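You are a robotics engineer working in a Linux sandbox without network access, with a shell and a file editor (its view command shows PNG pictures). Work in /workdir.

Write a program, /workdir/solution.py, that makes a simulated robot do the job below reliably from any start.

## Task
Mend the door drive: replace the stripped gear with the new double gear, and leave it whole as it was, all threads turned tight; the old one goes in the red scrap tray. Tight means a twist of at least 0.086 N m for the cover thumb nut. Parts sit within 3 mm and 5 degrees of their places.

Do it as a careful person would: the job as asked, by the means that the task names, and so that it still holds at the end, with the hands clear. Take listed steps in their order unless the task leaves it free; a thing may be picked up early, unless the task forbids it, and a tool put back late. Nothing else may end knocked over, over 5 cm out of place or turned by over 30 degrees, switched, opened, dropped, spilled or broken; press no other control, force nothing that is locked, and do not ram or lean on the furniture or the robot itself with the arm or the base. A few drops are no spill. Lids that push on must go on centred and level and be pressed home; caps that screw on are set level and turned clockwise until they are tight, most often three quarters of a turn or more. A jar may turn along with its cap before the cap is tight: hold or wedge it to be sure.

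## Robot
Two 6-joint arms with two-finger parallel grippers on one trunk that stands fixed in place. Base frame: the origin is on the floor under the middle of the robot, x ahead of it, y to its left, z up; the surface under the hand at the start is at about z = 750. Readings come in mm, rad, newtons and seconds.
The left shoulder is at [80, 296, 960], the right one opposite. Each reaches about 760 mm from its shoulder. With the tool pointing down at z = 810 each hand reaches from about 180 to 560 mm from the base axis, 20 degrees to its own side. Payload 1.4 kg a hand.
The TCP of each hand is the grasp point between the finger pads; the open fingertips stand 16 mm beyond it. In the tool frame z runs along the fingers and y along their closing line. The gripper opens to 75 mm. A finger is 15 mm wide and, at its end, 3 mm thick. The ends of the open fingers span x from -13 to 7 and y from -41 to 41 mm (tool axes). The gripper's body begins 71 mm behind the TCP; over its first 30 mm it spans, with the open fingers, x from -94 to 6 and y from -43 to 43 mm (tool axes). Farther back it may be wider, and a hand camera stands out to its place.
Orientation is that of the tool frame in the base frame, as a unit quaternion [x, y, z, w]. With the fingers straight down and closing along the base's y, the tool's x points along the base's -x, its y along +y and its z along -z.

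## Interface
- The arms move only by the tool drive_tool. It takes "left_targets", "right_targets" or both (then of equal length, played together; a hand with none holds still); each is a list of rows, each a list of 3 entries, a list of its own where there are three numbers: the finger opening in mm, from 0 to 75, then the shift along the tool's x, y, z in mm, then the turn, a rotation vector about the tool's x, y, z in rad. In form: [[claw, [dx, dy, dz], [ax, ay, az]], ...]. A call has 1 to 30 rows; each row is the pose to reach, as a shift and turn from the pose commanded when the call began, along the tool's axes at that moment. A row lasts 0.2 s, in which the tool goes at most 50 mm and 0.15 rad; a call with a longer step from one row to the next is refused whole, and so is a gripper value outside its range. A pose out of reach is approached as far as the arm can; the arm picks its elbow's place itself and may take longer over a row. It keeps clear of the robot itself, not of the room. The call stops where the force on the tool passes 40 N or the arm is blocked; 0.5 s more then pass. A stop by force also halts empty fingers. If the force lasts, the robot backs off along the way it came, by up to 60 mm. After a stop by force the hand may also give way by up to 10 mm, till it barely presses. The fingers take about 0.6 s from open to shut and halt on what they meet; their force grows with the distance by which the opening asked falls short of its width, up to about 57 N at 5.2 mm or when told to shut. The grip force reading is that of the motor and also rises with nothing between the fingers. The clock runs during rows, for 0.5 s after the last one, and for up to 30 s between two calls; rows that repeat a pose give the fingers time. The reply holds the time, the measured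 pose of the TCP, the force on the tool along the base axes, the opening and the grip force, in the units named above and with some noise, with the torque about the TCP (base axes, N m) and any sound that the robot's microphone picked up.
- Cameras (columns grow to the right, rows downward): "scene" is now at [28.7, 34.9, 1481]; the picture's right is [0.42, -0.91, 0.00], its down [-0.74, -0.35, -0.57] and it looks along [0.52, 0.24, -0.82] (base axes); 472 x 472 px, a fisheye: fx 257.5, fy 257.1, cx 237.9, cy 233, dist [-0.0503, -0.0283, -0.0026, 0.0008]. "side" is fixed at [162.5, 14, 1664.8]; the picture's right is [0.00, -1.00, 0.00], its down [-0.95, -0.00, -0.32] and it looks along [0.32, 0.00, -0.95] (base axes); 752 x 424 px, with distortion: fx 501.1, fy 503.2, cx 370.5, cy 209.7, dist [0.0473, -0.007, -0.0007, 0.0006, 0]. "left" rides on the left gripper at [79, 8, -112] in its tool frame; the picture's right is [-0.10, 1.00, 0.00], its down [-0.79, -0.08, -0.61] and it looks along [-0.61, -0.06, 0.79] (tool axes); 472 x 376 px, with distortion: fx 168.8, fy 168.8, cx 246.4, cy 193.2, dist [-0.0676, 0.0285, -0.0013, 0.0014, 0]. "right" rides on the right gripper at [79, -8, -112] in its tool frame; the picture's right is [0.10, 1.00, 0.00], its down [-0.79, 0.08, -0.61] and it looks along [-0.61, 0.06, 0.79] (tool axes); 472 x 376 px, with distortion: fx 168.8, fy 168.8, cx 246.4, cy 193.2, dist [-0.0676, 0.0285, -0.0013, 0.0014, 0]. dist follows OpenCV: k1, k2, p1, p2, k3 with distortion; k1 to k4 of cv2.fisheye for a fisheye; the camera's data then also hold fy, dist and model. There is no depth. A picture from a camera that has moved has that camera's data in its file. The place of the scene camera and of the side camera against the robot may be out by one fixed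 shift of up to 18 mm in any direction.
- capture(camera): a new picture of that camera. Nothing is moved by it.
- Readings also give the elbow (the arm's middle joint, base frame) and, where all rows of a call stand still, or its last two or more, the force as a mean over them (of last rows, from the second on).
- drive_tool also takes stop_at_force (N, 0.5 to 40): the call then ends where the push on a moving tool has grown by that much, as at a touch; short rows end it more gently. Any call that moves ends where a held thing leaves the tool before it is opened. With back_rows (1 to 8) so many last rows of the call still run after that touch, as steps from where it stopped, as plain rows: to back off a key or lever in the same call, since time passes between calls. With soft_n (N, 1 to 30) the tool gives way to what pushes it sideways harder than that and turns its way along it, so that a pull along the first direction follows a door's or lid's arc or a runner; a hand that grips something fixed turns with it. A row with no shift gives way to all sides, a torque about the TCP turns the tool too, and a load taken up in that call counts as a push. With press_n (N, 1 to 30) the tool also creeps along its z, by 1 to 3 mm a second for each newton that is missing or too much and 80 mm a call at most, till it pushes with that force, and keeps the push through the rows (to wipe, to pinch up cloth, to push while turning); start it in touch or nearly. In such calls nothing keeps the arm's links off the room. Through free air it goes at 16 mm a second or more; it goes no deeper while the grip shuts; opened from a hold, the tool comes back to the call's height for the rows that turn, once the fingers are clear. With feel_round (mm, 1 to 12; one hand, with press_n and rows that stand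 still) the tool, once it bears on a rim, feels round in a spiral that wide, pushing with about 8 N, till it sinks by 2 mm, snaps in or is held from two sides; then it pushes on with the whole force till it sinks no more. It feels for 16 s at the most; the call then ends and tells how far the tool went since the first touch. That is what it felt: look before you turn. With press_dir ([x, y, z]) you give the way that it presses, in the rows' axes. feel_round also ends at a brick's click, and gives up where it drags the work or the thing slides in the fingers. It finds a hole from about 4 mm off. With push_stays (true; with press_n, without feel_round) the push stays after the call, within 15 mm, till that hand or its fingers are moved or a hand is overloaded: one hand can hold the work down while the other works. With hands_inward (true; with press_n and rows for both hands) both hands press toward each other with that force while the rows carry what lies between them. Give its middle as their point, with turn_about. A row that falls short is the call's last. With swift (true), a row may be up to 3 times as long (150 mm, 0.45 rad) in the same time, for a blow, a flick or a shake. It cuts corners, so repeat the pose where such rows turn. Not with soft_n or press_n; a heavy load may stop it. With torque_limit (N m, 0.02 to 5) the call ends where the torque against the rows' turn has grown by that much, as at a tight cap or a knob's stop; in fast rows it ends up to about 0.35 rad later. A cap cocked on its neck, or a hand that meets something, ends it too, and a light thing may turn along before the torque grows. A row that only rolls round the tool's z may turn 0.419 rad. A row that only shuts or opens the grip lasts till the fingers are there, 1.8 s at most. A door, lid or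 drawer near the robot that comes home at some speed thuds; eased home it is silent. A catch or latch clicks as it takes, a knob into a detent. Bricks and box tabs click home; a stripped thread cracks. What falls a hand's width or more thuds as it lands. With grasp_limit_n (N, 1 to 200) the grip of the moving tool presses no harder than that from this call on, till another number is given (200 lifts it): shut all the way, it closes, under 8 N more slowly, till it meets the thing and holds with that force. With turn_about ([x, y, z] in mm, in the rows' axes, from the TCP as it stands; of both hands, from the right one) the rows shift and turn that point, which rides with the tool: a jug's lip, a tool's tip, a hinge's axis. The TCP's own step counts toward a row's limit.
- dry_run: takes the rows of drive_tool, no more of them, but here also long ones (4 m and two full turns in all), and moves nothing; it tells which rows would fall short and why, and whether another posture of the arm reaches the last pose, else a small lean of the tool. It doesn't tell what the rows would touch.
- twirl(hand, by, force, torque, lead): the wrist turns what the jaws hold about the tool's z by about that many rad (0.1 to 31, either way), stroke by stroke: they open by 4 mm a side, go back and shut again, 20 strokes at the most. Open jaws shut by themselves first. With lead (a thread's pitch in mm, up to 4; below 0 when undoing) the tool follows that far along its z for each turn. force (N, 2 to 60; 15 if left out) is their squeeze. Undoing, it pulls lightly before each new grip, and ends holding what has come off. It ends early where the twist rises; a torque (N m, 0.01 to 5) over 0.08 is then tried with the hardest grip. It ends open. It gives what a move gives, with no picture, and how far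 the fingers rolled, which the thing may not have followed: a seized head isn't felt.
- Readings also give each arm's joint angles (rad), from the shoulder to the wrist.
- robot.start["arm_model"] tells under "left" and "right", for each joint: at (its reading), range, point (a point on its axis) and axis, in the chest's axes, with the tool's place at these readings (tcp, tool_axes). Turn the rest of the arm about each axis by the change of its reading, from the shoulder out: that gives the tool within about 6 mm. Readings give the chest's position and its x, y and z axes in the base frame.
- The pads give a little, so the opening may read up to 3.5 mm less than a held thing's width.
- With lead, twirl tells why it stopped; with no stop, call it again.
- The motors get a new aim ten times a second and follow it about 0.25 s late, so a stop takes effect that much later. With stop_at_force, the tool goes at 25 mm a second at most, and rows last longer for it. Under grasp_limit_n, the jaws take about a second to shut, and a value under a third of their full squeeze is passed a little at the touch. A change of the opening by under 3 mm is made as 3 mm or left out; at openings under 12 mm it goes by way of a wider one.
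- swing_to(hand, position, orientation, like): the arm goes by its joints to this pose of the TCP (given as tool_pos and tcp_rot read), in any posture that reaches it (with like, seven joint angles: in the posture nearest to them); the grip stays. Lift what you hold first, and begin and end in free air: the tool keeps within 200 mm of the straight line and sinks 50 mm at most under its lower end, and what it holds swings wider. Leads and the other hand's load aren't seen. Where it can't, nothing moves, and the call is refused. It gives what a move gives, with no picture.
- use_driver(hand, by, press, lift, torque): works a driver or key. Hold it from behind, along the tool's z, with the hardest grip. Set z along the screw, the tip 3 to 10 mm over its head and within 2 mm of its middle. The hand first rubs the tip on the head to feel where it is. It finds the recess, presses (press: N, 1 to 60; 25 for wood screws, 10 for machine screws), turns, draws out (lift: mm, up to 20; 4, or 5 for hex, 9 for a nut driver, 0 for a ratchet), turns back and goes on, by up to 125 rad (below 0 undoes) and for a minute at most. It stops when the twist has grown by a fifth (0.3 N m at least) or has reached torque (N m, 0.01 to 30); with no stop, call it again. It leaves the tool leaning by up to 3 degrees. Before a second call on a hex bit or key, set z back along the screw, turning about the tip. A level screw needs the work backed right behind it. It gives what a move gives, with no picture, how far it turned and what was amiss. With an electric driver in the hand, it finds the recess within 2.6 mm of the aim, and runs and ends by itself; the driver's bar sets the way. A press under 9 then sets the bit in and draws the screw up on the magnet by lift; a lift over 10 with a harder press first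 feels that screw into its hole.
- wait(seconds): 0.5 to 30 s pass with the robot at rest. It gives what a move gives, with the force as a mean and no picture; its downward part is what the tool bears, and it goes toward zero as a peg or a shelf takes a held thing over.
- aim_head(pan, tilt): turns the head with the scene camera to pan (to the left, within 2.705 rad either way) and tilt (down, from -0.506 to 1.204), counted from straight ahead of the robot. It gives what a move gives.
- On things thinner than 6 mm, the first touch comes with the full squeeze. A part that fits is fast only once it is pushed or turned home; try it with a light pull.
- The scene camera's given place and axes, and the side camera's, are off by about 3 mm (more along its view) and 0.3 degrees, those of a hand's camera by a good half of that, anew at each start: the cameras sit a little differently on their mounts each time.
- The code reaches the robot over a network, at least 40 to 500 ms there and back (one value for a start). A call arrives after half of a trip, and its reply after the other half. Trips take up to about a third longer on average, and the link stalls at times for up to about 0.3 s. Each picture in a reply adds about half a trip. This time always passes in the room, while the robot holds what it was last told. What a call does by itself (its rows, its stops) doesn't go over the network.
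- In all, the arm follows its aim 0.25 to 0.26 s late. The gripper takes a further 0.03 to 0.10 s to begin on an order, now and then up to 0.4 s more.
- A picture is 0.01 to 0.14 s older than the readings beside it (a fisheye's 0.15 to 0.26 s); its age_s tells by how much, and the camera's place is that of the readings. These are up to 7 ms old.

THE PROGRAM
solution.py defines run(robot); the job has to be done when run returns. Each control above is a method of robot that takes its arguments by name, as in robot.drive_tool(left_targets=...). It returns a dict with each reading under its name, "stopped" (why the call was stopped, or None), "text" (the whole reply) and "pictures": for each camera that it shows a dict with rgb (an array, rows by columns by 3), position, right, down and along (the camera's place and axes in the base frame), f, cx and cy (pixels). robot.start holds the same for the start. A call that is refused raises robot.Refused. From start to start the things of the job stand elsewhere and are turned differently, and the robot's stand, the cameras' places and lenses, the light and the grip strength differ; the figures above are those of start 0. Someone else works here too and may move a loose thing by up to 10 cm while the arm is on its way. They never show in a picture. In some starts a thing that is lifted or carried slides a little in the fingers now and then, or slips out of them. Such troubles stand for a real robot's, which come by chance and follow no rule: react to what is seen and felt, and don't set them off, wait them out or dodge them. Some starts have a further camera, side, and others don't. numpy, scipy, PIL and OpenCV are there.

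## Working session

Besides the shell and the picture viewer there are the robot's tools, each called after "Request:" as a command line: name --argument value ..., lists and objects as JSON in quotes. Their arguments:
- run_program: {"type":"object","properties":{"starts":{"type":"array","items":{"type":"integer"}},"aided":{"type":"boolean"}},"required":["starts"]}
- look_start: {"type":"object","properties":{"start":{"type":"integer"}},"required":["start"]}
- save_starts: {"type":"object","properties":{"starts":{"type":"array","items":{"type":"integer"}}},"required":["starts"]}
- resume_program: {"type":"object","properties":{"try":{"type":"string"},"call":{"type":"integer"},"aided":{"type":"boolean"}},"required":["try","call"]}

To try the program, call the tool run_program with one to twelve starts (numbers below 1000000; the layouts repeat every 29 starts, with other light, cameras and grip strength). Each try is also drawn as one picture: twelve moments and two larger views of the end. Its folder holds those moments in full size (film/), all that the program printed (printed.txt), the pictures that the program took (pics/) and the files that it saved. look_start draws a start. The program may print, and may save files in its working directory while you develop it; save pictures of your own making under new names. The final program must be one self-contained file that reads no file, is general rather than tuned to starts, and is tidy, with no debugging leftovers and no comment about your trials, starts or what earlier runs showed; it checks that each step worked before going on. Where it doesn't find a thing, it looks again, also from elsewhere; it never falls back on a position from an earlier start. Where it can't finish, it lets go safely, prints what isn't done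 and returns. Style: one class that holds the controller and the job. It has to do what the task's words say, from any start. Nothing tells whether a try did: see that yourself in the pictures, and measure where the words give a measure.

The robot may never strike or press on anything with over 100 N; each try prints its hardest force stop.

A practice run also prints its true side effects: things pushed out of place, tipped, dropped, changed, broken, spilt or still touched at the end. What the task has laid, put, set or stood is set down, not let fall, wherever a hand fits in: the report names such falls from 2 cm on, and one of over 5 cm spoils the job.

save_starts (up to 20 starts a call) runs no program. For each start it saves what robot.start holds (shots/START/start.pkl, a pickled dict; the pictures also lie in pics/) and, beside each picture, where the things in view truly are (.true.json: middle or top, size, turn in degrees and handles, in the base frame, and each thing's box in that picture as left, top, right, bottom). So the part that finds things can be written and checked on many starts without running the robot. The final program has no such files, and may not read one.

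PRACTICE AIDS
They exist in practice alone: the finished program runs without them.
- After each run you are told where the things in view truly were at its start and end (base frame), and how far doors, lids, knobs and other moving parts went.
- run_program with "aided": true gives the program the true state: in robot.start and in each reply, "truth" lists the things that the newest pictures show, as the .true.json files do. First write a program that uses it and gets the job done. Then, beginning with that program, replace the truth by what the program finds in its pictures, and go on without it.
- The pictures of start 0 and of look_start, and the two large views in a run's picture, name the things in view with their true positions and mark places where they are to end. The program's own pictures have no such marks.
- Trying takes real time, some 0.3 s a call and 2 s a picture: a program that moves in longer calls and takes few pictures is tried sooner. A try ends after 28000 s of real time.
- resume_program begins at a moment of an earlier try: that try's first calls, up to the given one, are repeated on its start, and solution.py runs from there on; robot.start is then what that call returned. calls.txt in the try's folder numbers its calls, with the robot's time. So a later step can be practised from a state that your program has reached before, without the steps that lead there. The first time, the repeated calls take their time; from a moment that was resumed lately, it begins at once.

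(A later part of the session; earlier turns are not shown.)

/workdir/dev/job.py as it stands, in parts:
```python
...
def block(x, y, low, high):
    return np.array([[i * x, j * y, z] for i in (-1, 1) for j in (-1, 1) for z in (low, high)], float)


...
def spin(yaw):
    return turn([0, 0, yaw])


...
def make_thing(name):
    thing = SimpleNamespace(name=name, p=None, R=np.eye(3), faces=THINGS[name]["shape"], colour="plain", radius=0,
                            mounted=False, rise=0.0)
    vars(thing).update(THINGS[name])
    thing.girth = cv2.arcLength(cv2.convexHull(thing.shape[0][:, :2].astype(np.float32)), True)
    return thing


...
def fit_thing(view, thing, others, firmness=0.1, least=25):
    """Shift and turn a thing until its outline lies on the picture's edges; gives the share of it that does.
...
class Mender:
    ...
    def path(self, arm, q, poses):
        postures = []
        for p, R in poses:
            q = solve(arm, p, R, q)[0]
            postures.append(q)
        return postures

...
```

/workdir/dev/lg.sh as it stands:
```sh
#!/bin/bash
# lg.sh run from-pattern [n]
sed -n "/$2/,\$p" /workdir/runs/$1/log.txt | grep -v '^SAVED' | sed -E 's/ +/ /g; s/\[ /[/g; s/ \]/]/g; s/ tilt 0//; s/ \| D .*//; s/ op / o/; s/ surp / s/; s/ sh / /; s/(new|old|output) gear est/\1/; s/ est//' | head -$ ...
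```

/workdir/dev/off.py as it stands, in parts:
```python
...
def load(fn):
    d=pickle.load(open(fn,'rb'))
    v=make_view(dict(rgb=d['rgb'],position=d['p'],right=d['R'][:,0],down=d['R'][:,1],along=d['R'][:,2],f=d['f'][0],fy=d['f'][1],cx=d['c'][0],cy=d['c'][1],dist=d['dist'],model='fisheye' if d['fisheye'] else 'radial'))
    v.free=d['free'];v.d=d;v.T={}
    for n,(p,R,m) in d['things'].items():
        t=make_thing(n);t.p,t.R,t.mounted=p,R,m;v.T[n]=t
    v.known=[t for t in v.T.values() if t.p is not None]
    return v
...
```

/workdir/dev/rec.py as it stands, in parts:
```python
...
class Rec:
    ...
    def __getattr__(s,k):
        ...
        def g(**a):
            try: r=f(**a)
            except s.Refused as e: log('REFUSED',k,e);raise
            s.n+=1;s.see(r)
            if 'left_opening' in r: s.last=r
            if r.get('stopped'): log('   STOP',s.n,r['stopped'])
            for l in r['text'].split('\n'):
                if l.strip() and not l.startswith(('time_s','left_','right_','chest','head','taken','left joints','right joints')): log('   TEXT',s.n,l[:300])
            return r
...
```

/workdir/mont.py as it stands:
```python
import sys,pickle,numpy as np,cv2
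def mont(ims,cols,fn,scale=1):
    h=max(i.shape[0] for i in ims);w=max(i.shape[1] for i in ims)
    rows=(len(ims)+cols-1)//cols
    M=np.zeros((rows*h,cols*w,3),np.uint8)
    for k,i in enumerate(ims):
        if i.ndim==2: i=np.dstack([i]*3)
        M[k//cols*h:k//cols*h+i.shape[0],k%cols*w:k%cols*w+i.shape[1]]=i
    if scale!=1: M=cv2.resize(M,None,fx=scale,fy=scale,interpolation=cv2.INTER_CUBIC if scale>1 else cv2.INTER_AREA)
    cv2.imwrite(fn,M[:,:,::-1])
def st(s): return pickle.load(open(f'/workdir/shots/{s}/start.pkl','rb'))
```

View /workdir/v/a.png

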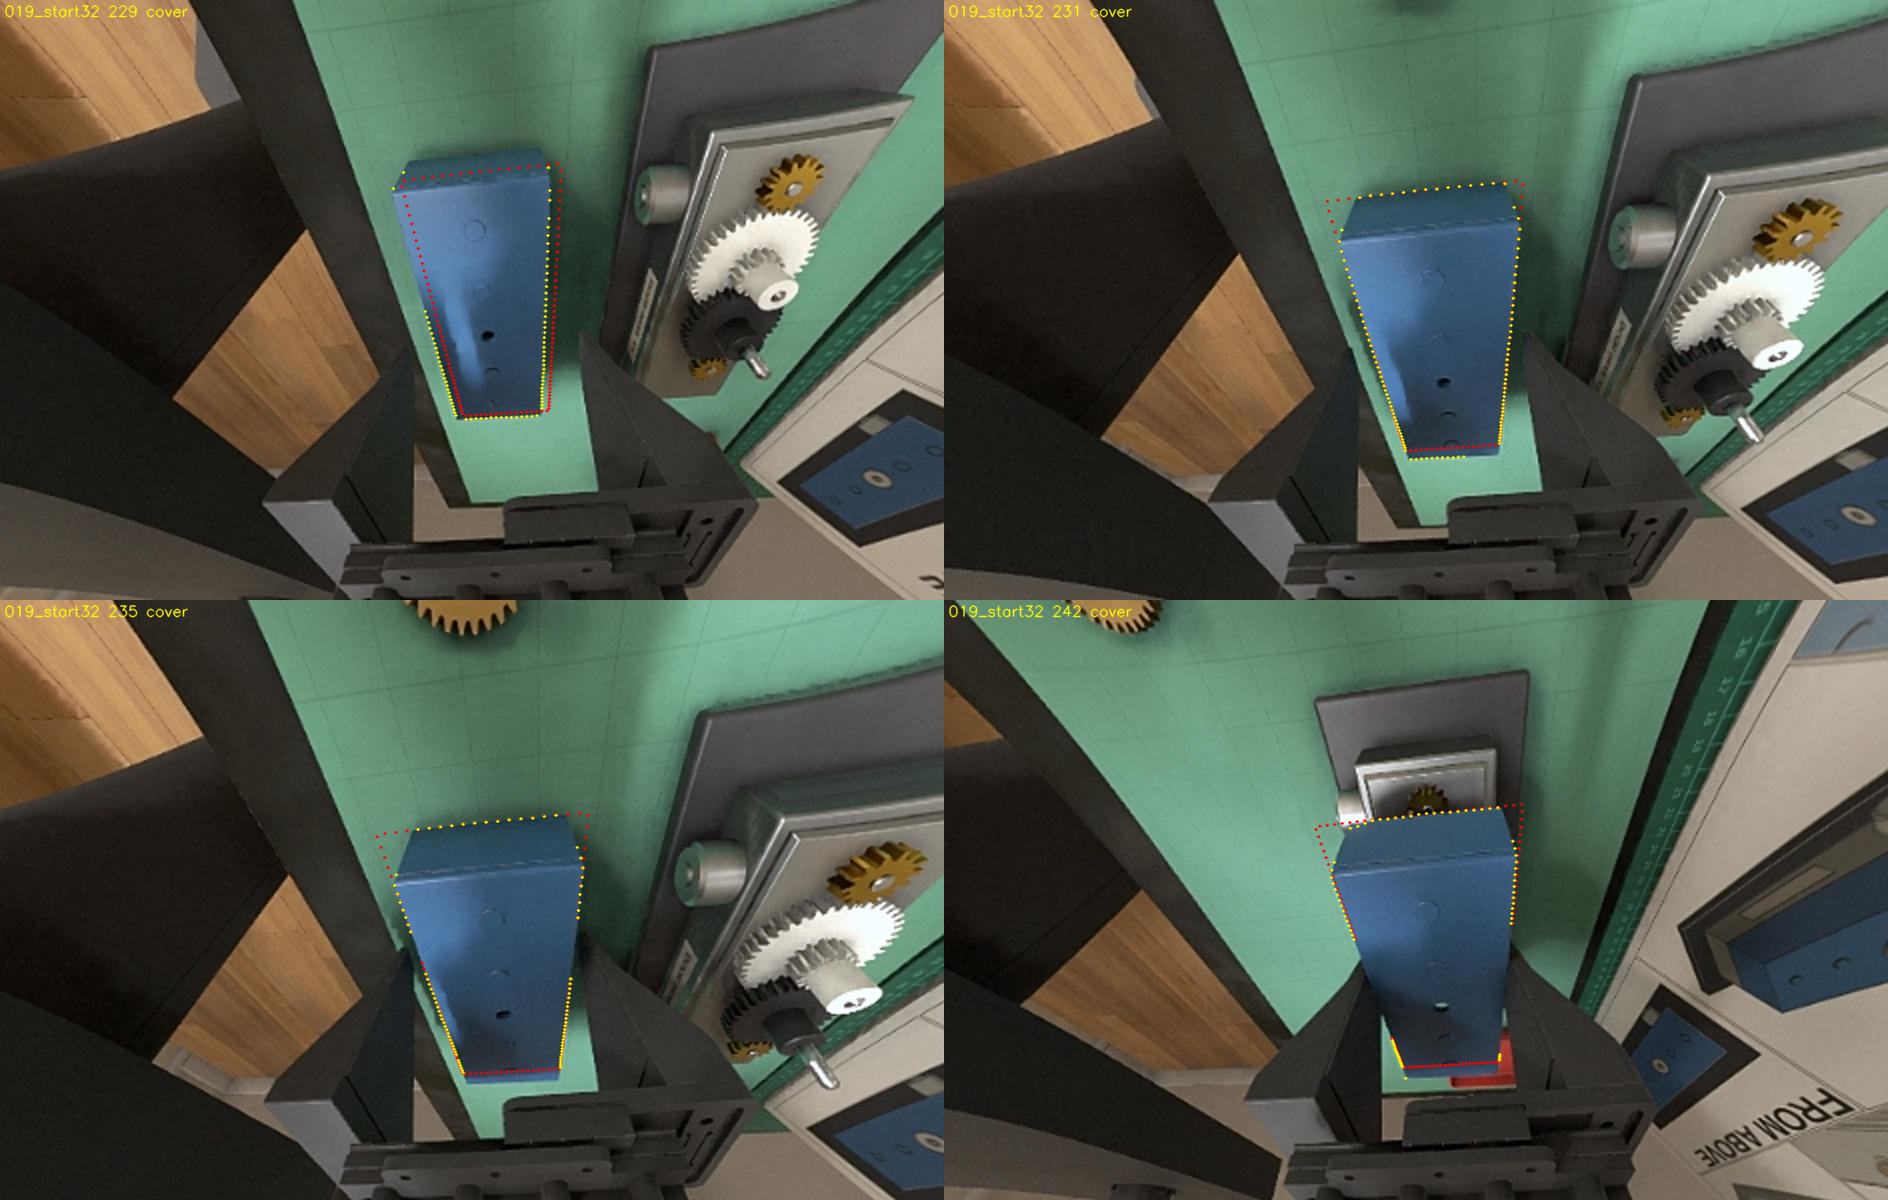

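```bash
cd /workdir/dev && cat > t21.py <<'E'
from off import *
import sys,os
rows=[]
for fn in sorted(glob.glob('/workdir/runs/019_*/views/*_close_in.pkl')+glob.glob('/workdir/runs/019_*/views/*_grasp.pkl')+glob.glob('/workdir/runs/01[78]_*/views/*_close_in.pkl')+glob.glob('/workdir/runs/01[78]_*/views/*_grasp.pkl')):
    d=pickle.load(open(fn,'rb'))
    p,R,m=d['things']['cover']
    if m or p is None or d.get('arm')!='left': continue
    eye,ax=d['eye'];Rt=d['R']@ax.T;tcp=d['p']-Rt@eye
    if np.linalg.norm((tcp-p)[:2])>25: continue
    v=load(fn);tp,ty,_=d['truth']['cover'];out=[]
    for faces in ([block(68,27,33.9,34)],[block(68,27,0,34)],[block(68,27,3,34)]):
        t=make_thing('cover');t.faces=faces;t.p,t.R=tp*[1,1,0]+[1,1,0],spin(np.radians(ty))
        s=fit_thing(v,t,[],0.1);out.append('%.2f %s'%(s,np.round(t.p-tp,1)))
    print(fn.split('/')[-3][4:],os.path.basename(fn)[:9],'cam',np.round(d['p']-tp),' | '.join(out))
E
python t21.py | sed -E 's/ +/ /g; s/\[ /[/g' | awk 'NR<=110'
```

```text
start19 0227_clos cam [-169. 31. 153.] 0.50 [3.2 -1.9 -0. ] | 0.50 [3.2 -1.9 -0. ] | 0.50 [3.2 -1.9 -0. ]
start19 0235_clos cam [-102. -1. 150.] 0.88 [7.1 -2.1 -6.6] | 0.86 [7.3 -2. -6.8] | 0.87 [7.2 -2.1 -6.7]
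start19 0237_clos cam [-97. -1. 126.] 0.72 [-1.6 -4.1 -6.7] | 0.91 [7.9 -3.7 -7.1] | 0.91 [7.2 -3.7 -7. ]
start19 0239_clos cam [-99. -3. 114.] 0.57 [-5.2 -2.9 -0.9] | 0.98 [7.5 -4.6 -7. ] | 0.95 [6.6 -4.7 -6.9]
start19 0241_gras cam [-98. -3. 112.] 0.67 [-5.1 -3.1 -1.2] | 0.97 [7.7 -4.9 -7.2] | 0.95 [6.8 -4.9 -7. ]
start19 0303_clos cam [-101. 5. 155.] 0.93 [5.2 -1.9 -3.9] | 0.89 [5.9 -1.9 -4.2] | 0.89 [5.3 -1.9 -3.9]
start19 0305_clos cam [-99. 3. 127.] 0.87 [5.6 -4.5 -4.3] | 0.91 [6.5 -4.5 -4.6] | 0.90 [5.7 -4.5 -4.3]
start19 0307_clos cam [-99. 3. 116.] 0.84 [5.5 -5.4 -4.4] | 0.90 [5.9 -5.4 -4.4] | 0.90 [5.1 -5.4 -4.3]
start19 0309_gras cam [-100. 3. 113.] 0.73 [5.2 -4.6 -4.1] | 0.88 [5.8 -4.6 -4.2] | 0.88 [4.9 -4.6 -4.1]
start19 0354_clos cam [-101. 3. 150.] 0.93 [4.4 -2.7 -5.8] | 0.88 [5.2 -2.7 -6.2] | 0.87 [4.6 -2.7 -6. ]
start19 0356_clos cam [-101. 2. 125.] 0.87 [4.1 -4.5 -5.7] | 0.90 [4.7 -4.5 -5.9] | 0.90 [3.9 -4.5 -5.7]
start19 0358_clos cam [-101. 2. 114.] 0.84 [3.9 -5.7 -5.5] | 0.93 [4.2 -5.6 -5.5] | 0.91 [3.3 -5.6 -5.4]
start19 0360_gras cam [-101. 2. 112.] 0.58 [-8.3 -2.4 0.6] | 0.87 [4.1 -4.7 -5.2] | 0.86 [3.3 -4.7 -5.1]
start4 0283_clos cam [-100. 8. 156.] 0.99 [1.3 -0.9 -2.7] | 0.84 [1.3 -0.9 -2.7] | 0.85 [1.4 -0.9 -2.8]
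start4 0285_clos cam [-105. 8. 129.] 0.86 [1.5 -3.1 -2.9] | 0.82 [1.6 -3.1 -2.9] | 0.83 [2. -3.1 -3.1]
start4 0287_clos cam [-105. 6. 118.] 0.68 [1. -3.7 -2.6] | 0.65 [0.6 -3.7 -2.5] | 0.65 [0.5 -3.7 -2.5]
start4 0289_clos cam [-105. 5. 117.] 0.80 [-0.2 -3.4 -1.4] | 0.69 [1.5 -3.4 -1.7] | 0.70 [1.8 -3.4 -1.8]
start4 0292_gras cam [-107. 8. 118.] 0.77 [1.1 -1.9 -1.5] | 0.75 [2.3 -1.9 -1.9] | 0.75 [2.4 -1.9 -1.9]
start8 0224_clos cam [-98. 7. 152.] 0.98 [4.4 -3. -5.4] | 0.85 [5.2 -3. -5.7] | 0.84 [5.2 -3. -5.7]
start8 0226_clos cam [-101. 3. 126.] 0.87 [4.1 -3.8 -5.4] | 0.84 [4.5 -3.8 -5.5] | 0.84 [4.4 -3.8 -5.5]
start8 0228_clos cam [-101. 4. 116.] 0.69 [4.8 -3.2 -5.3] | 0.70 [5.6 -3.2 -5.4] | 0.70 [5.2 -3.2 -5.4]
start8 0230_gras cam [-102. 6. 113.] 0.57 [4.8 -1.9 -5.3] | 0.62 [5.5 -1.9 -5.3] | 0.61 [4.9 -1.9 -5.3]
start12 0230_clos cam [-104. 7. 155.] 0.96 [3.2 -1.6 -3.1] | 0.84 [3.9 -1.5 -3.4] | 0.84 [4. -1.5 -3.5]
start12 0232_clos cam [-103. 5. 128.] 0.87 [1.8 -4.1 -3. ] | 0.82 [3.1 -4.1 -3.5] | 0.83 [3.3 -4.1 -3.6]
start12 0234_clos cam [-105. 3. 118.] 0.67 [1.5 -4.7 -2.6] | 0.73 [3.9 -4.7 -2.9] | 0.71 [2.8 -4.7 -2.8]
start12 0236_gras cam [-105. 5. 115.] 0.58 [1.2 -4. -2.6] | 0.71 [4.2 -3.9 -3.4] | 0.63 [3. -3.9 -3.1]
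start20 0256_clos cam [-104. 7. 153.] 0.99 [5.8 -1.8 -4.1] | 0.83 [6.6 -1.8 -4.5] | 0.84 [6.7 -1.8 -4.5]
start20 0258_clos cam [-102. 3. 128.] 0.80 [5.5 -2.4 -3. ] | 0.72 [2.7 -2.5 -2.4] | 0.72 [2.7 -2.5 -2.4]
start20 0260_clos cam [-101. 3. 118.] 0.62 [5.1 -2.4 -2.9] | 0.58 [3.4 -2.4 -2.6] | 0.60 [3.4 -2.4 -2.6]
start20 0262_clos cam [-99. 4. 119.] 0.81 [5.4 -0.4 -2.5] | 0.68 [3. -0.5 -1.9] | 0.67 [3.1 -0.5 -1.9]
start20 0264_gras cam [-98. 8. 120.] 0.68 [5.3 -0.2 -2.6] | 0.60 [5.1 -0.1 -2.6] | 0.60 [5.1 0. -2.5]
start27 0235_clos cam [-98. 10. 154.] 0.94 [10.4 -0.9 -2.6] | 0.85 [10.8 -0.9 -2.8] | 0.86 [10.8 -0.9 -2.8]
start27 0237_clos cam [-96. 3. 127.] 0.84 [10.4 -3. -2.8] | 0.84 [10.9 -2.9 -2.9] | 0.84 [10.9 -2.9 -2.9]
start27 0239_clos cam [-94. 1. 119.] 0.72 [10.7 -3.8 -2.9] | 0.72 [11.3 -3.8 -3. ] | 0.73 [11.3 -3.8 -3. ]
start27 0241_gras cam [-94. 2. 117.] 0.62 [10.6 -4. -3.1] | 0.60 [11.3 -3.9 -3.2] | 0.62 [11.2 -3.9 -3.2]
start32 0229_clos cam [-105. 10. 156.] 0.87 [1.7 -0.6 -2. ] | 1.00 [2. -0.6 -2.2] | 1.00 [1.3 -0.6 -1.9]
start32 0231_clos cam [-112. 6. 130.] 0.86 [-0.2 0.1 -2.4] | 1.00 [0.1 0.2 -2.5] | 0.98 [-0.8 0.2 -2.3]
start32 0233_clos cam [-116. 6. 118.] 0.84 [-0.1 -0.2 -2.4] | 1.00 [0.3 -0.2 -2.5] | 0.98 [-0.9 -0.2 -2.4]
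start32 0235_clos cam [-118. 6. 118.] 0.83 [0.6 0.3 -1.8] | 0.98 [0.4 0.3 -1.8] | 0.95 [-0.8 0.3 -1.6]
start32 0238_gras cam [-118. 7. 121.] 0.70 [-0.1 -0.4 -1.3] | 0.93 [-0. -0.4 -1.3] | 0.89 [-1.2 -0.4 -1.1]
start32 0313_clos cam [-114. 4. 156.] 0.86 [2.8 -2. -3.4] | 1.00 [2.8 -2. -3.4] | 1.00 [1.9 -2. -3.1]
start32 0315_clos cam [-112. 1. 129.] 0.87 [2.6 -2.9 -3.3] | 1.00 [3.1 -2.8 -3.4] | 0.98 [2.1 -2.9 -3.2]
start32 0317_clos cam [-116. 2. 116.] 0.84 [2. -1.2 -3.2] | 0.99 [1.2 -1.2 -3.1] | 0.97 [0.1 -1.2 -3. ]
start32 0319_clos cam [-118. 2. 118.] 0.84 [1.7 -1.2 -2.4] | 0.99 [1. -1.2 -2.2] | 0.95 [-0.2 -1.2 -2.2]
start32 0321_gras cam [-118. 6. 119.] 0.75 [2. -0.6 -2.2] | 0.95 [1.5 -0.6 -2. ] | 0.94 [0.3 -0.6 -1.9]
start32 0396_clos cam [-113. 3. 156.] 0.86 [4.4 -1.8 -3.4] | 1.00 [4.6 -1.8 -3.4] | 1.00 [3.7 -1.9 -3.1]
start32 0398_clos cam [-111. 2. 129.] 0.86 [4.5 -2.7 -3.2] | 1.00 [4.4 -2.6 -3.2] | 0.98 [3.4 -2.7 -3. ]
start32 0400_clos cam [-114. 2. 119.] 0.85 [3.6 -1.6 -3.3] | 1.00 [2.5 -1.6 -3.1] | 0.97 [1.4 -1.6 -3.1]
start32 0402_gras cam [-116. 4. 116.] 0.00 [7.6 -1.3 -2.8] | 0.91 [1.7 -2. -3.1] | 0.86 [0.6 -2. -3. ]
start32 0478_clos cam [-115. 2. 154.] 0.86 [2.7 -1.6 -3.4] | 1.00 [2.6 -1.6 -3.4] | 1.00 [1.7 -1.6 -3.1]
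start32 0480_clos cam [-113. 2. 129.] 0.86 [3.4 -3.7 -3.2] | 1.00 [3.5 -3.7 -3.3] | 0.98 [2.5 -3.7 -3.1]
start32 0482_clos cam [-114. 1. 119.] 0.86 [4. -4. -3.3] | 0.99 [3.1 -4. -3.2] | 0.96 [2. -4. -3.1]
start32 0484_gras cam [-114. 2. 119.] 0.73 [3.1 -4.3 -3. ] | 0.97 [3.4 -4.3 -3.1] | 0.92 [2.2 -4.3 -2.9]
start32 0559_clos cam [-115. 4. 156.] 0.86 [1.3 -1.6 -3.2] | 1.00 [1.9 -1.6 -3.4] | 1.00 [1. -1.6 -3.1]
start32 0561_clos cam [-114. 2. 130.] 0.86 [1.1 -2.7 -3.1] | 1.00 [1.9 -2.7 -3.3] | 0.98 [0.9 -2.7 -3.1]
start32 0563_clos cam [-117. 2. 118.] 0.85 [0.8 -1.8 -3.2] | 1.00 [0.3 -1.8 -3.1] | 0.96 [-0.9 -1.8 -3. ]
start32 0565_gras cam [-117. 4. 118.] 0.72 [0.3 -1.5 -3. ] | 0.97 [0.4 -1.5 -3. ] | 0.92 [-0.8 -1.5 -2.8]
start32 0641_clos cam [-114. 2. 155.] 0.86 [3.3 -2.2 -3.4] | 1.00 [3.3 -2.2 -3.4] | 0.99 [2.4 -2.2 -3.1]
start32 0643_clos cam [-114. 1. 128.] 0.86 [4.7 -4. -3.2] | 1.00 [4. -4. -3.1] | 0.98 [2.9 -4. -3. ]
start32 0645_clos cam [-115. 1. 117.] 0.82 [4.2 -4.3 -3.1] | 0.98 [3.8 -4.3 -3. ] | 0.97 [2.7 -4.3 -3. ]
start32 0647_gras cam [-115. 4. 116.] 0.55 [4.8 -4.1 -3.4] | 0.88 [3.6 -4. -3.2] | 0.74 [2.5 -4.1 -3.3]
start32 0723_clos cam [-114. 3. 159.] 0.86 [2.9 -2.3 -3.1] | 1.00 [3.2 -2.3 -3.3] | 0.99 [2.3 -2.3 -3. ]
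start32 0725_clos cam [-112. 2. 128.] 0.86 [3.8 -4.1 -3.2] | 1.00 [3.8 -4.1 -3.2] | 0.99 [2.8 -4.1 -3. ]
start32 0727_clos cam [-114. 1. 118.] 0.83 [2.8 -3.5 -3.2] | 0.99 [2.5 -3.5 -3.1] | 0.96 [1.4 -3.5 -3. ]
start32 0729_gras cam [-117. 4. 115.] 0.57 [3.5 -3.2 -3.3] | 0.86 [2. -3.2 -3. ] | 0.79 [0.9 -3.2 -3. ]
start38 0221_clos cam [-101. 10. 156.] 0.97 [2.9 -1.4 -2.8] | 0.85 [4.2 -1.5 -3.3] | 0.85 [4.2 -1.5 -3.3]
start38 0223_clos cam [-102. 6. 129.] 0.90 [3. -2.9 -2.7] | 0.84 [3.8 -2.9 -2.9] | 0.86 [3.8 -2.9 -2.9]
start38 0225_clos cam [-102. 5. 119.] 0.78 [2.1 -3.3 -2.7] | 0.71 [4.2 -3.4 -2.8] | 0.71 [4.3 -3.4 -2.8]
start38 0227_gras cam [-103. 5. 115.] 0.64 [0.9 -3.8 -2.5] | 0.54 [3.3 -3.8 -2.6] | 0.54 [3.4 -3.8 -2.6]
start39 0234_clos cam [-108. 5. 158.] 0.88 [-0.7 0.1 0.4] | 0.90 [-0.6 0.1 0.3] | 0.90 [-0.8 0.1 0.4]
start39 0236_clos cam [-107. 5. 132.] 0.87 [2.8 0.2 -0.8] | 0.98 [2.6 0.2 -0.7] | 0.94 [1.8 0.3 -0.6]
start39 0238_clos cam [-104. 6. 120.] 0.79 [3.7 1.5 -1.1] | 0.94 [4. 1.5 -1.2] | 0.90 [3.1 1.5 -1.1]
start39 0240_clos cam [-100. 10. 121.] 0.78 [2.2 3.1 -0.6] | 0.84 [2.8 3.2 -0.7] | 0.84 [2.3 3.2 -0.7]
start39 0243_gras cam [-105. 8. 122.] 0.77 [2.7 2.1 -0.4] | 0.92 [3.1 2.1 -0.5] | 0.89 [2.3 2.1 -0.4]
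start45 0250_clos cam [-50. 9. 154.] 0.88 [1.4 -2.6 -4. ] | 0.88 [1.4 -2.6 -4. ] | 0.88 [1.4 -2.6 -4. ]
start45 0252_clos cam [-103. -3. 152.] 0.87 [-0.1 -2.3 -3.9] | 0.93 [0.2 -2.3 -4. ] | 0.92 [-0.4 -2.3 -3.8]
start45 0254_clos cam [-105. 1. 127.] 0.86 [-1. -3.3 -4.1] | 0.98 [-0.1 -3.2 -4.4] | 0.97 [-0.9 -3.3 -4.2]
start45 0256_clos cam [-106. 2. 117.] 0.84 [-0.5 -3.2 -4.1] | 0.98 [-0.3 -3.2 -4.1] | 0.96 [-1.2 -3.2 -4. ]
start45 0258_gras cam [-106. 4. 114.] 0.69 [-1.6 -2.9 -3.6] | 0.95 [-0.3 -3. -4. ] | 0.92 [-1.1 -3. -3.8]
start46 0288_clos cam [-103. 10. 155.] 0.99 [2.2 -0.9 -2.1] | 0.86 [2.6 -0.9 -2.3] | 0.86 [2.6 -0.9 -2.3]
start46 0290_clos cam [-103. 7. 131.] 0.90 [2.6 -2.2 -2.8] | 0.82 [2.6 -2.1 -2.8] | 0.84 [2.6 -2.1 -2.8]
start46 0292_clos cam [-103. 7. 119.] 0.74 [1.5 -2.6 -2.1] | 0.66 [3.2 -2.6 -2.3] | 0.68 [3.3 -2.6 -2.3]
start46 0294_gras cam [-103. 7. 116.] 0.73 [1.3 -3.1 -2.1] | 0.63 [3.6 -3.1 -2.6] | 0.63 [3.5 -3.1 -2.6]
start47 0248_clos cam [-104. 4. 155.] 0.88 [10.3 -0.7 -3. ] | 0.84 [11.4 -0.7 -3.6] | 0.84 [11.3 -0.7 -3.5]
start47 0250_clos cam [-94. 5. 131.] 0.90 [11.2 -2.4 -3. ] | 0.78 [9. -2.4 -2.3] | 0.78 [9.1 -2.4 -2.3]
start47 0252_clos cam [-94. 5. 121.] 0.71 [8.9 -2.5 -1.5] | 0.65 [8.4 -2.5 -1.4] | 0.65 [8.4 -2.5 -1.4]
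start47 0254_gras cam [-95. 6. 119.] 0.68 [9.6 -1.6 -1.5] | 0.59 [9.4 -1.7 -1.5] | 0.60 [9.3 -1.6 -1.5]
start51 0231_clos cam [-103. 7. 155.] 0.93 [2.8 -0.5 -1.9] | 0.89 [3.2 -0.5 -2. ] | 0.89 [2.9 -0.5 -1.9]
start51 0233_clos cam [-103. 7. 130.] 0.84 [2. -0.6 -0.9] | 0.92 [3.6 -0.6 -1.4] | 0.92 [2.8 -0.6 -1.2]
start51 0235_clos cam [-102. 7. 121.] 0.85 [2.8 -0.4 -1.2] | 0.94 [3.9 -0.4 -1.5] | 0.91 [3. -0.4 -1.3]
start51 0237_gras cam [-103. 9. 119.] 0.72 [2.9 0.1 -1. ] | 0.94 [4.2 -0.1 -1.5] | 0.90 [3.2 -0. -1.2]
start55 0237_clos cam [-106. 8. 156.] 0.86 [-0.1 -1.1 -3.4] | 0.98 [1.1 -1.2 -3.9] | 0.98 [0.5 -1.1 -3.6]
start55 0239_clos cam [-112. 3. 128.] 0.84 [0.1 -2.1 -2.7] | 1.00 [1.4 -2.1 -3. ] | 0.98 [0.4 -2.1 -2.9]
start55 0241_clos cam [-116. 3. 117.] 0.80 [0.3 -2.4 -2.7] | 0.96 [1.2 -2.4 -2.9] | 0.97 [0.1 -2.4 -2.7]
start55 0243_gras cam [-116. 5. 116.] 0.76 [2. -2.4 -2.9] | 1.00 [1.6 -2.5 -2.8] | 0.99 [0.5 -2.3 -2.6]
start55 0321_clos cam [-116. 5. 154.] 0.86 [1.2 -1.9 -4. ] | 1.00 [1.4 -1.9 -4.1] | 1.00 [0.5 -1.9 -3.8]
start55 0323_clos cam [-114. 3. 127.] 0.86 [2.4 -2.7 -3.1] | 0.99 [1.8 -2.7 -3.1] | 0.94 [0.7 -2.7 -3.1]
start55 0325_clos cam [-117. 2. 118.] 0.81 [0.2 -2.6 -2.7] | 0.97 [0. -2.6 -2.6] | 0.95 [-1.1 -2.6 -2.5]
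start55 0327_gras cam [-117. 6. 117.] 0.75 [0.3 -1.8 -2.9] | 0.98 [0.4 -1.8 -2.9] | 0.99 [-0.6 -1.7 -2.8]
start55 0409_clos cam [-114. 5. 158.] 0.86 [1.2 -0.8 -3.3] | 0.99 [2. -0.9 -3.6] | 0.98 [1.2 -0.9 -3.3]
start55 0411_clos cam [-113. 3. 128.] 0.85 [2.1 -2.9 -3.5] | 0.99 [3.3 -2.9 -3.7] | 0.98 [2.2 -2.9 -3.6]
start55 0413_clos cam [-114. 2. 117.] 0.79 [2.2 -3.4 -3.1] | 0.94 [2.6 -3.4 -3.2] | 0.90 [1.4 -3.4 -3.1]
start55 0415_gras cam [-115. 4. 114.] 0.67 [3.3 -3.9 -3.6] | 0.95 [2.6 -3.9 -3.4] | 0.86 [1.5 -3.9 -3.4]
start55 0494_clos cam [-112. 7. 156.] 0.86 [0.4 -1.7 -3.4] | 1.00 [1.3 -1.7 -3.8] | 1.00 [0.6 -1.7 -3.5]
start55 0496_clos cam [-113. 3. 128.] 0.83 [2. -3.3 -3.7] | 0.95 [1.1 -3.3 -3.7] | 0.93 [0.2 -3.3 -3.6]
start55 0498_clos cam [-115. 2. 117.] 0.83 [0.3 -3.4 -3.7] | 0.98 [0.3 -3.4 -3.7] | 0.94 [-0.8 -3.4 -3.6]
start55 0500_clos cam [-117. 3. 117.] 0.84 [1.3 -3.2 -3.4] | 0.99 [0.5 -3.2 -3.2] | 0.96 [-0.6 -3.2 -3.1]
start55 0502_gras cam [-117. 5. 117.] 0.75 [2.1 -2.2 -3.6] | 0.98 [0.8 -2.2 -3.3] | 0.94 [-0.2 -2.1 -3.2]
start55 0580_clos cam [-116. 4. 155.] 0.86 [1.3 -1.5 -4. ] | 1.00 [1.8 -1.5 -4.2] | 0.98 [0.9 -1.5 -3.9]
start55 0582_clos cam [-114. 3. 128.] 0.85 [1.7 -3. -4.3] | 0.99 [1.8 -3. -4.4] | 0.96 [0.7 -3. -4.2]
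```

```bash
cd /workdir/dev && ./lg.sh 019_start20 '== screw the nut' 400 150 | grep -E 'turn|tighten|STOP|TEXT|gauge|Trouble' | cut -c1-150 | head -70; echo; ./lg.sh 019_start46 '== screw the nut' 40 170 | grep -v File | head -28
```

```text
 TEXT 283 stops so far: 1, the hardest at 40 N
 TEXT 285 stops so far: 1, the hardest at 40 N
 TEXT 287 stops so far: 1, the hardest at 40 N
 TEXT 289 stops so far: 1, the hardest at 40 N
 TEXT 291 stops so far: 1, the hardest at 40 N
 TEXT 292 stops so far: 1, the hardest at 40 N
 TEXT 294 stops so far: 1, the hardest at 40 N
 TEXT 296 stops so far: 1, the hardest at 40 N
 TEXT 298 stops so far: 1, the hardest at 40 N
 TEXT 299 stops so far: 1, the hardest at 40 N
 gauge [1. -0. -1.3]
 TEXT 301 stops so far: 1, the hardest at 40 N
 TEXT 302 stops so far: 1, the hardest at 40 N
 TEXT 304 stops so far: 1, the hardest at 40 N
 TEXT 305 stops so far: 1, the hardest at 40 N
 TEXT 307 stops so far: 1, the hardest at 40 N
 TEXT 309 stops so far: 1, the hardest at 40 N
 TEXT 311 stops so far: 1, the hardest at 40 N
 TEXT 313 stops so far: 1, the hardest at 40 N
 turn 2.03>-1.46 got -1.46 tw 0.018 lag [-0.7 20. -6. -7.9 10.3 -11.5] o16.5 rise 4.1 turns 5.49
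 TEXT 314 stops so far: 1, the hardest at 40 N
 TEXT 315 stops so far: 1, the hardest at 40 N
 TEXT 317 stops so far: 1, the hardest at 40 N
 TEXT 319 stops so far: 1, the hardest at 40 N
 turn 2.04>-1.46 got -1.46 tw 0.017 lag [1.4 14.8 -0.3 -13.5 12.8 -8.8] o16.8 rise 3.6 turns 4.93
 TEXT 320 stops so far: 1, the hardest at 40 N
 TEXT 321 stops so far: 1, the hardest at 40 N
 TEXT 323 stops so far: 1, the hardest at 40 N
 TEXT 325 stops so far: 1, the hardest at 40 N
 turn 2.04>-1.46 got -1.46 tw 0.035 lag [-1.1 18.9 -4. -8.3 6. -19.1] o16.5 rise 3.2 turns 4.37
 TEXT 326 stops so far: 1, the hardest at 40 N
 TEXT 327 stops so far: 1, the hardest at 40 N
 TEXT 329 stops so far: 1, the hardest at 40 N
 STOP 331 stopped in row 11 (left hand): the torque grew by the amount asked; the commanded pose is now the measured one
 TEXT 331 stops so far: 1, the hardest at 40 N
 TEXT 331 stopped in row 11 (left hand): the torque grew by the amount asked; the commanded pose is now the measured one
 turn 2.04>-1.46 got 0.79 tw -0.072 lag [0. 0. 0. 0. 0. 0.] o17.0 rise 3.0 turns 4.17
 TEXT 332 stops so far: 1, the hardest at 40 N
 turn 0.79>0.71 got 0.72 tw -0.003 lag [-2.2 -16.2 11.9 -3. -5.5 -17.2] o16.8 rise 3.0 turns 4.16
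 TEXT 333 stops so far: 1, the hardest at 40 N
 TEXT 334 stops so far: 1, the hardest at 40 N
 TEXT 335 stops so far: 1, the hardest at 40 N
 TEXT 336 stops so far: 1, the hardest at 40 N
 turn 0.72>0.64 got 0.65 tw -0.029 lag [2.7 -16.7 12.9 -4. -4.3 -18.4] o16.8 rise 3.0 turns 4.15
 TEXT 337 stops so far: 1, the hardest at 40 N
 TEXT 338 stops so far: 1, the hardest at 40 N
 TEXT 339 stops so far: 1, the hardest at 40 N
 TEXT 340 stops so far: 1, the hardest at 40 N
 turn 0.65>0.57 got 0.58 tw 0.037 lag [-0.1 -16.4 13.1 -4.7 -2.6 -19.2] o16.8 rise 3.0 turns 4.14
 TEXT 341 stops so far: 1, the hardest at 40 N
 TEXT 342 stops so far: 1, the hardest at 40 N
 TEXT 343 stops so far: 1, the hardest at 40 N
 TEXT 344 stops so far: 1, the hardest at 40 N
 turn 0.58>0.50 got 0.51 tw 0.050 lag [1.1 -14.9 11.5 -2.5 -5.7 -23.7] o16.8 rise 3.0 turns 4.13
 TEXT 345 stops so far: 1, the hardest at 40 N
 TEXT 346 stops so far: 1, the hardest at 40 N
 TEXT 347 stops so far: 1, the hardest at 40 N
 tighten (np.float64(0.026636987091964395),) 0.018904630744918022
 TEXT 348 stops so far: 1, the hardest at 40 N
 TEXT 349 stops so far: 1, the hardest at 40 N
 TEXT 351 stops so far: 1, the hardest at 40 N
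 TEXT 353 stops so far: 1, the hardest at 40 N
 turn 2.05>-1.46 got -1.46 tw 0.008 lag [2.1 19. -5.5 -7.5 13.9 -15.9] o16.5 rise 2.5 turns 3.57
 TEXT 354 stops so far: 1, the hardest at 40 N
 TEXT 355 stops so far: 1, the hardest at 40 N
 TEXT 357 stops so far: 1, the hardest at 40 N
 STOP 359 stopped in row 12 (left hand): the torque grew by the amount asked; the commanded pose is now the measured one
 TEXT 359 stops so far: 1, the hardest at 40 N
 TEXT 359 stopped in row 12 (left hand): the torque grew by the amount asked; the commanded pose is now the measured one
 turn 2.05>-1.46 got 0.62 tw -0.039 lag [0. 0. 0. 0. 0. 0.] o17.0 rise 2.3 turns 3.34

===== screw the nut tight
320 503s close_in G [-139.6 40.4 32.1] h -1.34 s[-0.3 -2.4 -0.6] 0.79 0.68 o39.7 | nut [-136.9 42.3 -0.4] 0.1 true [-137.2 42.4 -0.5] -106
 spot True nut [-136.2 41.8 -0.2] 0.1 true [-137.2 42.4 -0.5] -106 
 spot True nut [-136.5 43.7 1.8] 0.1 true [-137.2 42.4 -0.5] -106 322 close_in G [-137.7 41.7 19.1] o39.7
 spot True nut [-136.6 43.7 1.4] 0.1 true [-137.2 42.4 -0.5] -106 324 close_in G [-139.2 42.2 9.4] o39.7
 spot True nut [-136.3 43.1 1.1] 0.1 true [-137.2 42.4 -0.5] -106 326 close_in G [-136.3 44.1 12.9] o39.7
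 spot True nut [-134.3 43.2 1.6] -76.7 true [-135.8 42.4 0.5] -106 328 grasp G [-134.7 44.5 14.3] o16.6
 STOP 329 stopped in row 13 (left hand): the held thing left the tool; the commanded pose is now the measured one
 TEXT 329 stopped in row 13 (left hand): the held thing left the tool; the commanded pose is now the measured one
 spot True nut [-112.3 46.7 -0.] -47.3 true [-111. 47.4 -0.5] -92 
335 528s overlook G [-113.4 41.8 99.1] h 0.00 s[0. -3.3 1.8] 0.81 0.68 o38.0 | nut [-112.3 46.7 -0.] -47.3 true [-111. 47.4 -0.5] -92
 spot True nut [-110.3 46.2 0.1] -47.3 true [-111. 47.4 -0.5] -92 
Traceback (most recent call last):
TypeError: can't multiply sequence by non-int of type 'numpy.bool'
```

```bash
cd /workdir/dev && sed -i "s/'taken','left joints'/'stops so far','stopped in row','taken','left joints'/" rec.py && sed -i "s/grep -v '^SAVED'/grep -vE '^SAVED|stops so far|TEXT [0-9]+ stopped in row'/; s/ \\\\| D \.\*\/\/;/ \\\\| D .*\/\/; s\/; the commanded pose.*\/\/;/" lg.sh && cat lg.sh | tail -1 && ./lg.sh 019_start20 '== screw the nut' 600 150 | grep -E 'turn|tighten|STOP|TEXT|gauge|Trouble|grasp' | cut -c1-130 | sed -n '20,130p'
```

```text
sed -n "/$2/,\$p" /workdir/runs/$1/log.txt | grep -vE '^SAVED|stops so far|TEXT [0-9]+ stopped in row' | sed -E 's/ +/ /g; s/\[ /[/g; s/ \]/]/g; s/ tilt 0//; s/ \| D .*//; s/; the commanded pose.*//; s/ op / o/; s/ surp / s/; s/ sh / /; s/(new|old|output) gear est/\1/; s/ est//' | head -${3:-60} | cut -c1-${4:-170}
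 STOP 359 stopped in row 12 (left hand): the torque grew by the amount asked
 turn 2.05>-1.46 got 0.62 tw -0.039 lag [0. 0. 0. 0. 0. 0.] o17.0 rise 2.3 turns 3.34
 turn 0.62>0.54 got 0.55 tw 0.000 lag [-2.2 -12.2 7.2 1.7 -5.2 -18.2] o17.0 rise 2.3 turns 3.33
 turn 0.55>0.47 got 0.49 tw 0.046 lag [-3.4 12.4 -4. 1.3 -5.8 -21.9] o16.8 rise 2.3 turns 3.32
 turn 0.49>0.41 got 0.41 tw 0.006 lag [-3. 11.6 -1.7 -2.4 -3.8 -13.2] o16.8 rise 2.3 turns 3.31
 turn 0.41>0.33 got 0.34 tw 0.022 lag [-2.8 0.4 8.9 -0.2 -4.3 -18.8] o16.8 rise 2.3 turns 3.30
 tighten (np.float64(0.018355090861838022),) 0.01064708852793286
380 692s grasp G [-0.3 24.7 78.9] h 2.05 s[-0.1 -0.1 -0.] 0.98 1.00 o17.0 | nut [-0.8 25.8 69.3] 1.7 true [-6.4 27.6 69.5] -5
 STOP 381 stopped in row 9 (left hand): the torque grew by the amount asked
 turn 2.05>-1.46 got 1.08 tw -0.053 lag [0. 0. 0. 0. 0. 0.] o17.0 rise 2.2 turns 3.15
 turn 1.08>1.00 got 1.01 tw -0.075 lag [-1.8 -4. 13. -7.8 -1.8 -17.1] o16.8 rise 2.2 turns 3.14
 turn 1.01>0.93 got 0.94 tw -0.051 lag [0.8 -15.4 11.8 -7.2 -2.9 -21.6] o16.8 rise 2.2 turns 3.12
 turn 0.94>0.86 got 0.87 tw -0.022 lag [-1.3 -17.7 15.4 -10. -1.6 -17.] o16.8 rise 2.2 turns 3.11
 turn 0.87>0.79 got 0.80 tw -0.044 lag [1.5 -18.3 17.2 -12.1 -2.6 -15.4] o16.8 rise 2.1 turns 3.10
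 tighten (np.float64(0.018355090861838022),) -0.01672768234518097
404 726s grasp G [-0.2 24.7 78.8] h 2.04 s[0.2 0.4 0.2] 0.98 1.00 o16.8 | nut [-0.9 25.9 69.1] 1.6 true [-7.1 26.9 69.5] -74
 STOP 405 stopped in row 22 (left hand): the torque grew by the amount asked
 turn 2.04>-1.46 got -0.69 tw -0.086 lag [0. 0. 0. 0. 0. 0.] o16.5 rise 1.8 turns 2.67
 turn -0.69>-0.77 got -0.76 tw -0.024 lag [-4.4 13. -10.9 9. -2.2 -26.] o16.5 rise 1.8 turns 2.66
 turn -0.76>-0.84 got -0.83 tw 0.022 lag [-2.8 18.1 -10.7 7.6 0.5 -21.4] o16.5 rise 1.8 turns 2.65
 turn -0.83>-0.91 got -0.90 tw 0.024 lag [-2. 19.6 -10.7 6.2 -0.8 -21.8] o16.5 rise 1.8 turns 2.63
 turn -0.90>-0.98 got -0.97 tw 0.034 lag [-1.2 21.8 -14.8 10. -1.4 -18.4] o16.5 rise 1.8 turns 2.62
 tighten (np.float64(0.018355090861838022),) -0.015168425785551953
426 766s grasp G [-1.9 27.8 78.9] h 2.05 s[-0.2 -0.3 0.] 0.97 1.00 o16.5 | nut [-0.9 26. 68.8] 1.6 true [-6.4 27.6 69.5] 120
 STOP 427 stopped in row 21 (left hand): the torque grew by the amount asked
 turn 2.05>-1.46 got -0.46 tw -0.091 lag [0. 0. 0. 0. 0. 0.] o16.5 rise 1.4 turns 2.22
 turn -0.46>-0.54 got -0.53 tw 0.029 lag [-3.4 16.5 -2.4 6.4 -0.2 -19.7] o16.2 rise 1.4 turns 2.21
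 turn -0.53>-0.61 got -0.60 tw 0.075 lag [-2.8 15.8 -2.7 5.5 0.7 -25.4] o16.2 rise 1.4 turns 2.20
 turn -0.60>-0.68 got -0.67 tw 0.070 lag [-2.1 18.9 -8.8 10.2 2.9 -23.9] o16.2 rise 1.4 turns 2.19
 turn -0.67>-0.75 got -0.74 tw 0.061 lag [-1.8 18.5 -10. 8.9 5.2 -23.8] o16.2 rise 1.4 turns 2.18
 tighten (np.float64(0.018355090861838022),) 0.0071155869386043714
448 805s grasp G [-1.2 27.3 78.7] h 2.05 s[-1. -0.1 -0.1] 0.97 1.00 o17.0 | nut [-0.8 26.1 68.4] 1.3 true [-6.4 27.6 68.5] -42
 STOP 449 stopped in row 8 (left hand): the torque grew by the amount asked
 turn 2.05>-1.46 got 1.08 tw -0.040 lag [0. 0. 0. 0. 0. 0.] o17.0 rise 1.3 turns 2.03
 turn 1.08>1.00 got 1.01 tw 0.085 lag [3.6 6.6 0.8 -4. -1.8 -17.1] o17.0 rise 1.3 turns 2.01
 turn 1.01>0.93 got 0.94 tw -0.043 lag [-2. 5.6 11.6 -7.8 -4.2 -18.2] o17.0 rise 1.3 turns 2.00
 turn 0.94>0.86 got 0.87 tw -0.005 lag [0.3 -11.8 7.3 -3.8 -2.8 -17.7] o17.0 rise 1.3 turns 1.99
 turn 0.87>0.79 got 0.79 tw -0.030 lag [2.2 6.8 3.1 -7.3 -3.9 -12.9] o17.0 rise 1.3 turns 1.98
 tighten (np.float64(0.018355090861838022),) -0.028157888101769724
470 837s grasp G [0. 24.9 78.8] h 2.04 s[-0.3 -0.3 0.1] 1.00 1.00 o17.0 | nut [-0.8 26.2 68.3] 1.2 true [-6.4 27.6 68.5] -113
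 STOP 471 stopped in row 10 (left hand): the torque grew by the amount asked
 turn 2.04>-1.46 got 0.92 tw -0.085 lag [0. 0. 0. 0. 0. 0.] o17.0 rise 1.1 turns 1.80
 turn 0.92>0.84 got 0.85 tw -0.044 lag [-0.4 0.4 10.9 -9.7 -1.4 -13.6] o16.8 rise 1.1 turns 1.79
 turn 0.85>0.77 got 0.77 tw -0.022 lag [4. -15.4 13.1 -10. -1.2 -14.7] o16.8 rise 1.1 turns 1.78
 turn 0.77>0.69 got 0.70 tw -0.025 lag [1.8 -14.9 12.5 -8.6 -4. -15.] o16.8 rise 1.1 turns 1.77
 turn 0.70>0.62 got 0.62 tw -0.023 lag [0.4 -15. 12.9 -9.3 -2.6 -13.1] o16.8 rise 1.1 turns 1.76
 tighten (np.float64(0.018355090861838022),) -0.03738906423605526
492 870s grasp G [0.7 23.8 78.6] h 2.04 s[-0.2 0.6 0.1] 1.00 1.00 o17.0 | nut [-0.8 26.3 68.1] 1.0 true [-6.4 26.2 68.5] 169
 STOP 493 stopped in row 8 (left hand): the torque grew by the amount asked
 turn 2.04>-1.46 got 1.39 tw -0.089 lag [0. 0. 0. 0. 0. 0.] o17.0 rise 1.0 turns 1.65
 turn 1.39>1.31 got 1.32 tw 0.019 lag [-0.1 -4. 11. -7.7 -3.5 -18.7] o17.0 rise 1.0 turns 1.64
 turn 1.32>1.24 got 1.25 tw 0.012 lag [-0.4 -15.5 11.8 -9. -3. -18.3] o17.0 rise 1.0 turns 1.63
 turn 1.25>1.17 got 1.18 tw -0.039 lag [-1.3 -13. 9.1 -5.6 -4.4 -16.7] o17.0 rise 1.0 turns 1.62
 turn 1.18>1.10 got 1.11 tw -0.027 lag [-4.2 -4.3 11.3 -8.7 -5.8 -18.2] o17.0 rise 1.0 turns 1.61
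 tighten (np.float64(0.018355090861838022),) -0.029873922053388846
518 904s grasp G [0.5 24.1 78.5] h 2.04 s[0.4 -0.3 0.1] 0.99 1.00 o16.5 | nut [-0.8 26.4 68.] 1.0 true [-6.4 26.2 68.5] 116
 STOP 519 stopped in row 11 (left hand): the torque grew by the amount asked
 turn 2.04>-1.46 got 0.71 tw -0.021 lag [0. 0. 0. 0. 0. 0.] o16.5 rise 0.8 turns 1.40
 turn 0.71>0.63 got 0.64 tw -0.000 lag [-2.2 -8.8 9. -5.2 -2.8 -21.6] o16.2 rise 0.8 turns 1.39
 turn 0.64>0.56 got 0.58 tw 0.058 lag [-3.7 10. 9.6 -5.9 -7.6 -23.4] o16.2 rise 0.8 turns 1.38
 turn 0.58>0.50 got 0.52 tw 0.023 lag [-4.9 11.1 11.2 -7.5 -7.8 -27.7] o16.2 rise 0.8 turns 1.37
 turn 0.51>0.43 got 0.45 tw 0.032 lag [-5. 13.3 8.3 -5.6 -8.1 -25.6] o16.2 rise 0.8 turns 1.36
 tighten (np.float64(0.018355090861838022),) 0.029475637474047148
544 942s grasp G [1.1 22.7 78.6] h 2.04 s[-0.4 0.3 -0.3] 0.99 1.00 o17.0 | nut [-0.8 26.5 67.8] 1.0 true [-6.4 26.2 68.5] 26
 STOP 545 stopped in row 19 (left hand): the torque grew by the amount asked
 turn 2.04>-1.46 got -0.34 tw -0.126 lag [0. 0. 0. 0. 0. 0.] o17.0 rise 0.4 turns 0.98
 turn -0.34>-0.42 got -0.41 tw 0.046 lag [-6.8 17.7 -7.7 6.9 -1.9 -21.] o17.0 rise 0.4 turns 0.97
 turn -0.41>-0.49 got -0.47 tw 0.047 lag [-6.4 18.5 -8.8 8.4 -1.3 -27.3] o17.0 rise 0.4 turns 0.96
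 turn -0.47>-0.55 got -0.54 tw 0.025 lag [-7.7 19.5 -10.3 9.1 -3. -22.] o16.8 rise 0.4 turns 0.95
 turn -0.54>-0.62 got -0.62 tw 0.001 lag [-5.9 19.7 -9.9 7.3 1.2 -18.3] o16.8 rise 0.4 turns 0.93
 tighten (np.float64(0.018355090861838022),) -0.023601016052648718
566 980s grasp G [-0.6 26.2 78.6] h 2.04 s[-0.5 -0. -0.] 0.99 1.00 o16.5 | nut [-0.8 26.6 67.4] 0.9 true [-5.7 26.9 67.5] -130
 STOP 567 stopped in row 16 (left hand): the torque grew by the amount asked
 turn 2.04>-1.46 got 0.04 tw -0.134 lag [0. 0. 0. 0. 0. 0.] o16.5 rise 0.2 turns 0.62
 turn 0.04>-0.04 got -0.02 tw 0.043 lag [-3.9 13.5 -3.9 5.2 -1.6 -23.1] o16.5 rise 0.2 turns 0.61
 turn -0.02>-0.10 got -0.09 tw 0.056 lag [-3.7 1.3 8.4 5.2 -3.9 -27.1] o16.5 rise 0.1 turns 0.60
 turn -0.09>-0.17 got -0.15 tw 0.032 lag [-4.2 8.8 5. 6.8 -5.4 -25.7] o16.2 rise 0.1 turns 0.59
 turn -0.16>-0.24 got -0.23 tw 0.026 lag [-5.8 15.8 2.8 6.3 -6.8 -23.6] o16.2 rise 0.1 turns 0.57
 tighten (np.float64(0.018355090861838022),) -0.004404965319272472
590 1018s grasp G [-0.8 26.9 78.8] h 2.04 s[-0.3 -0.2 -0.1] 0.98 1.00 o17.0 | nut [-0.8 26.7 67.1] 0.9 true [-6.4 27.6 67.5] 96
 STOP 591 stopped in row 21 (left hand): the torque grew by the amount asked
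 turn 2.04>-1.46 got -0.63 tw -0.102 lag [0. 0. 0. 0. 0. 0.] o17.0 rise 0.0 turns 0.15
 turn -0.63>-0.71 got -0.69 tw 0.032 lag [-2.9 17. -8.3 7.4 3.2 -22.9] o17.0 rise 0.0 turns 0.14
 turn -0.69>-0.77 got -0.76 tw 0.011 lag [-4.3 17.3 -8.4 7.3 1. -26.] o17.0 rise 0.0 turns 0.13
 turn -0.76>-0.84 got -0.83 tw -0.046 lag [-3.3 15.4 -5.5 2.8 3.5 -19.] o17.0 rise 0.0 turns 0.12
 turn -0.83>-0.91 got -0.89 tw 0.058 lag [-2.8 18.8 -11.3 10.2 3.8 -27.8] o17.0 rise 0.0 turns 0.11
 tighten (np.float64(0.018355090861838022),) -0.03921192647489248
616 1061s grasp G [-1.7 28.7 78.6] h 2.04 s[-0.6 -0.2 0.1] 1.00 1.00 o16.8 | nut [-0.8 26.9 67.] 0.8 true [-6.4 27.6 67.5] -72
 STOP 617 stopped in row 8 (left hand): the torque grew by the amount asked
 turn 2.04>-1.46 got 1.16 tw -0.095 lag [0. 0. 0. 0. 0. 0.] o16.5 rise 0.0 turns -0.03
 turn 1.16>1.08 got 1.09 tw 0.042 lag [0.5 1.6 7.6 -12.1 -6.6 -18.9] o16.2 rise 0.0 turns -0.04
 turn 1.09>1.01 got 1.02 tw 0.051 lag [1.3 -17.6 16. -16.1 -7.9 -21.8] o16.2 rise 0.0 turns -0.05
 turn 1.02>0.94 got 0.96 tw 0.027 lag [-1.7 -12.5 7.9 -9.3 -4.1 -22.7] o16.2 rise 0.0 turns -0.06
 turn 0.95>0.87 got 0.89 tw 0.048 lag [2.1 6.4 5.2 -9.3 -5.2 -21.9] o16.2 rise 0.0 turns -0.07
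 tighten (np.float64(0.018355090861838022),) 0.01411161633514886
 raise Trouble("the nut doesn't get tight")
job.Trouble: the nut doesn't get tight
```

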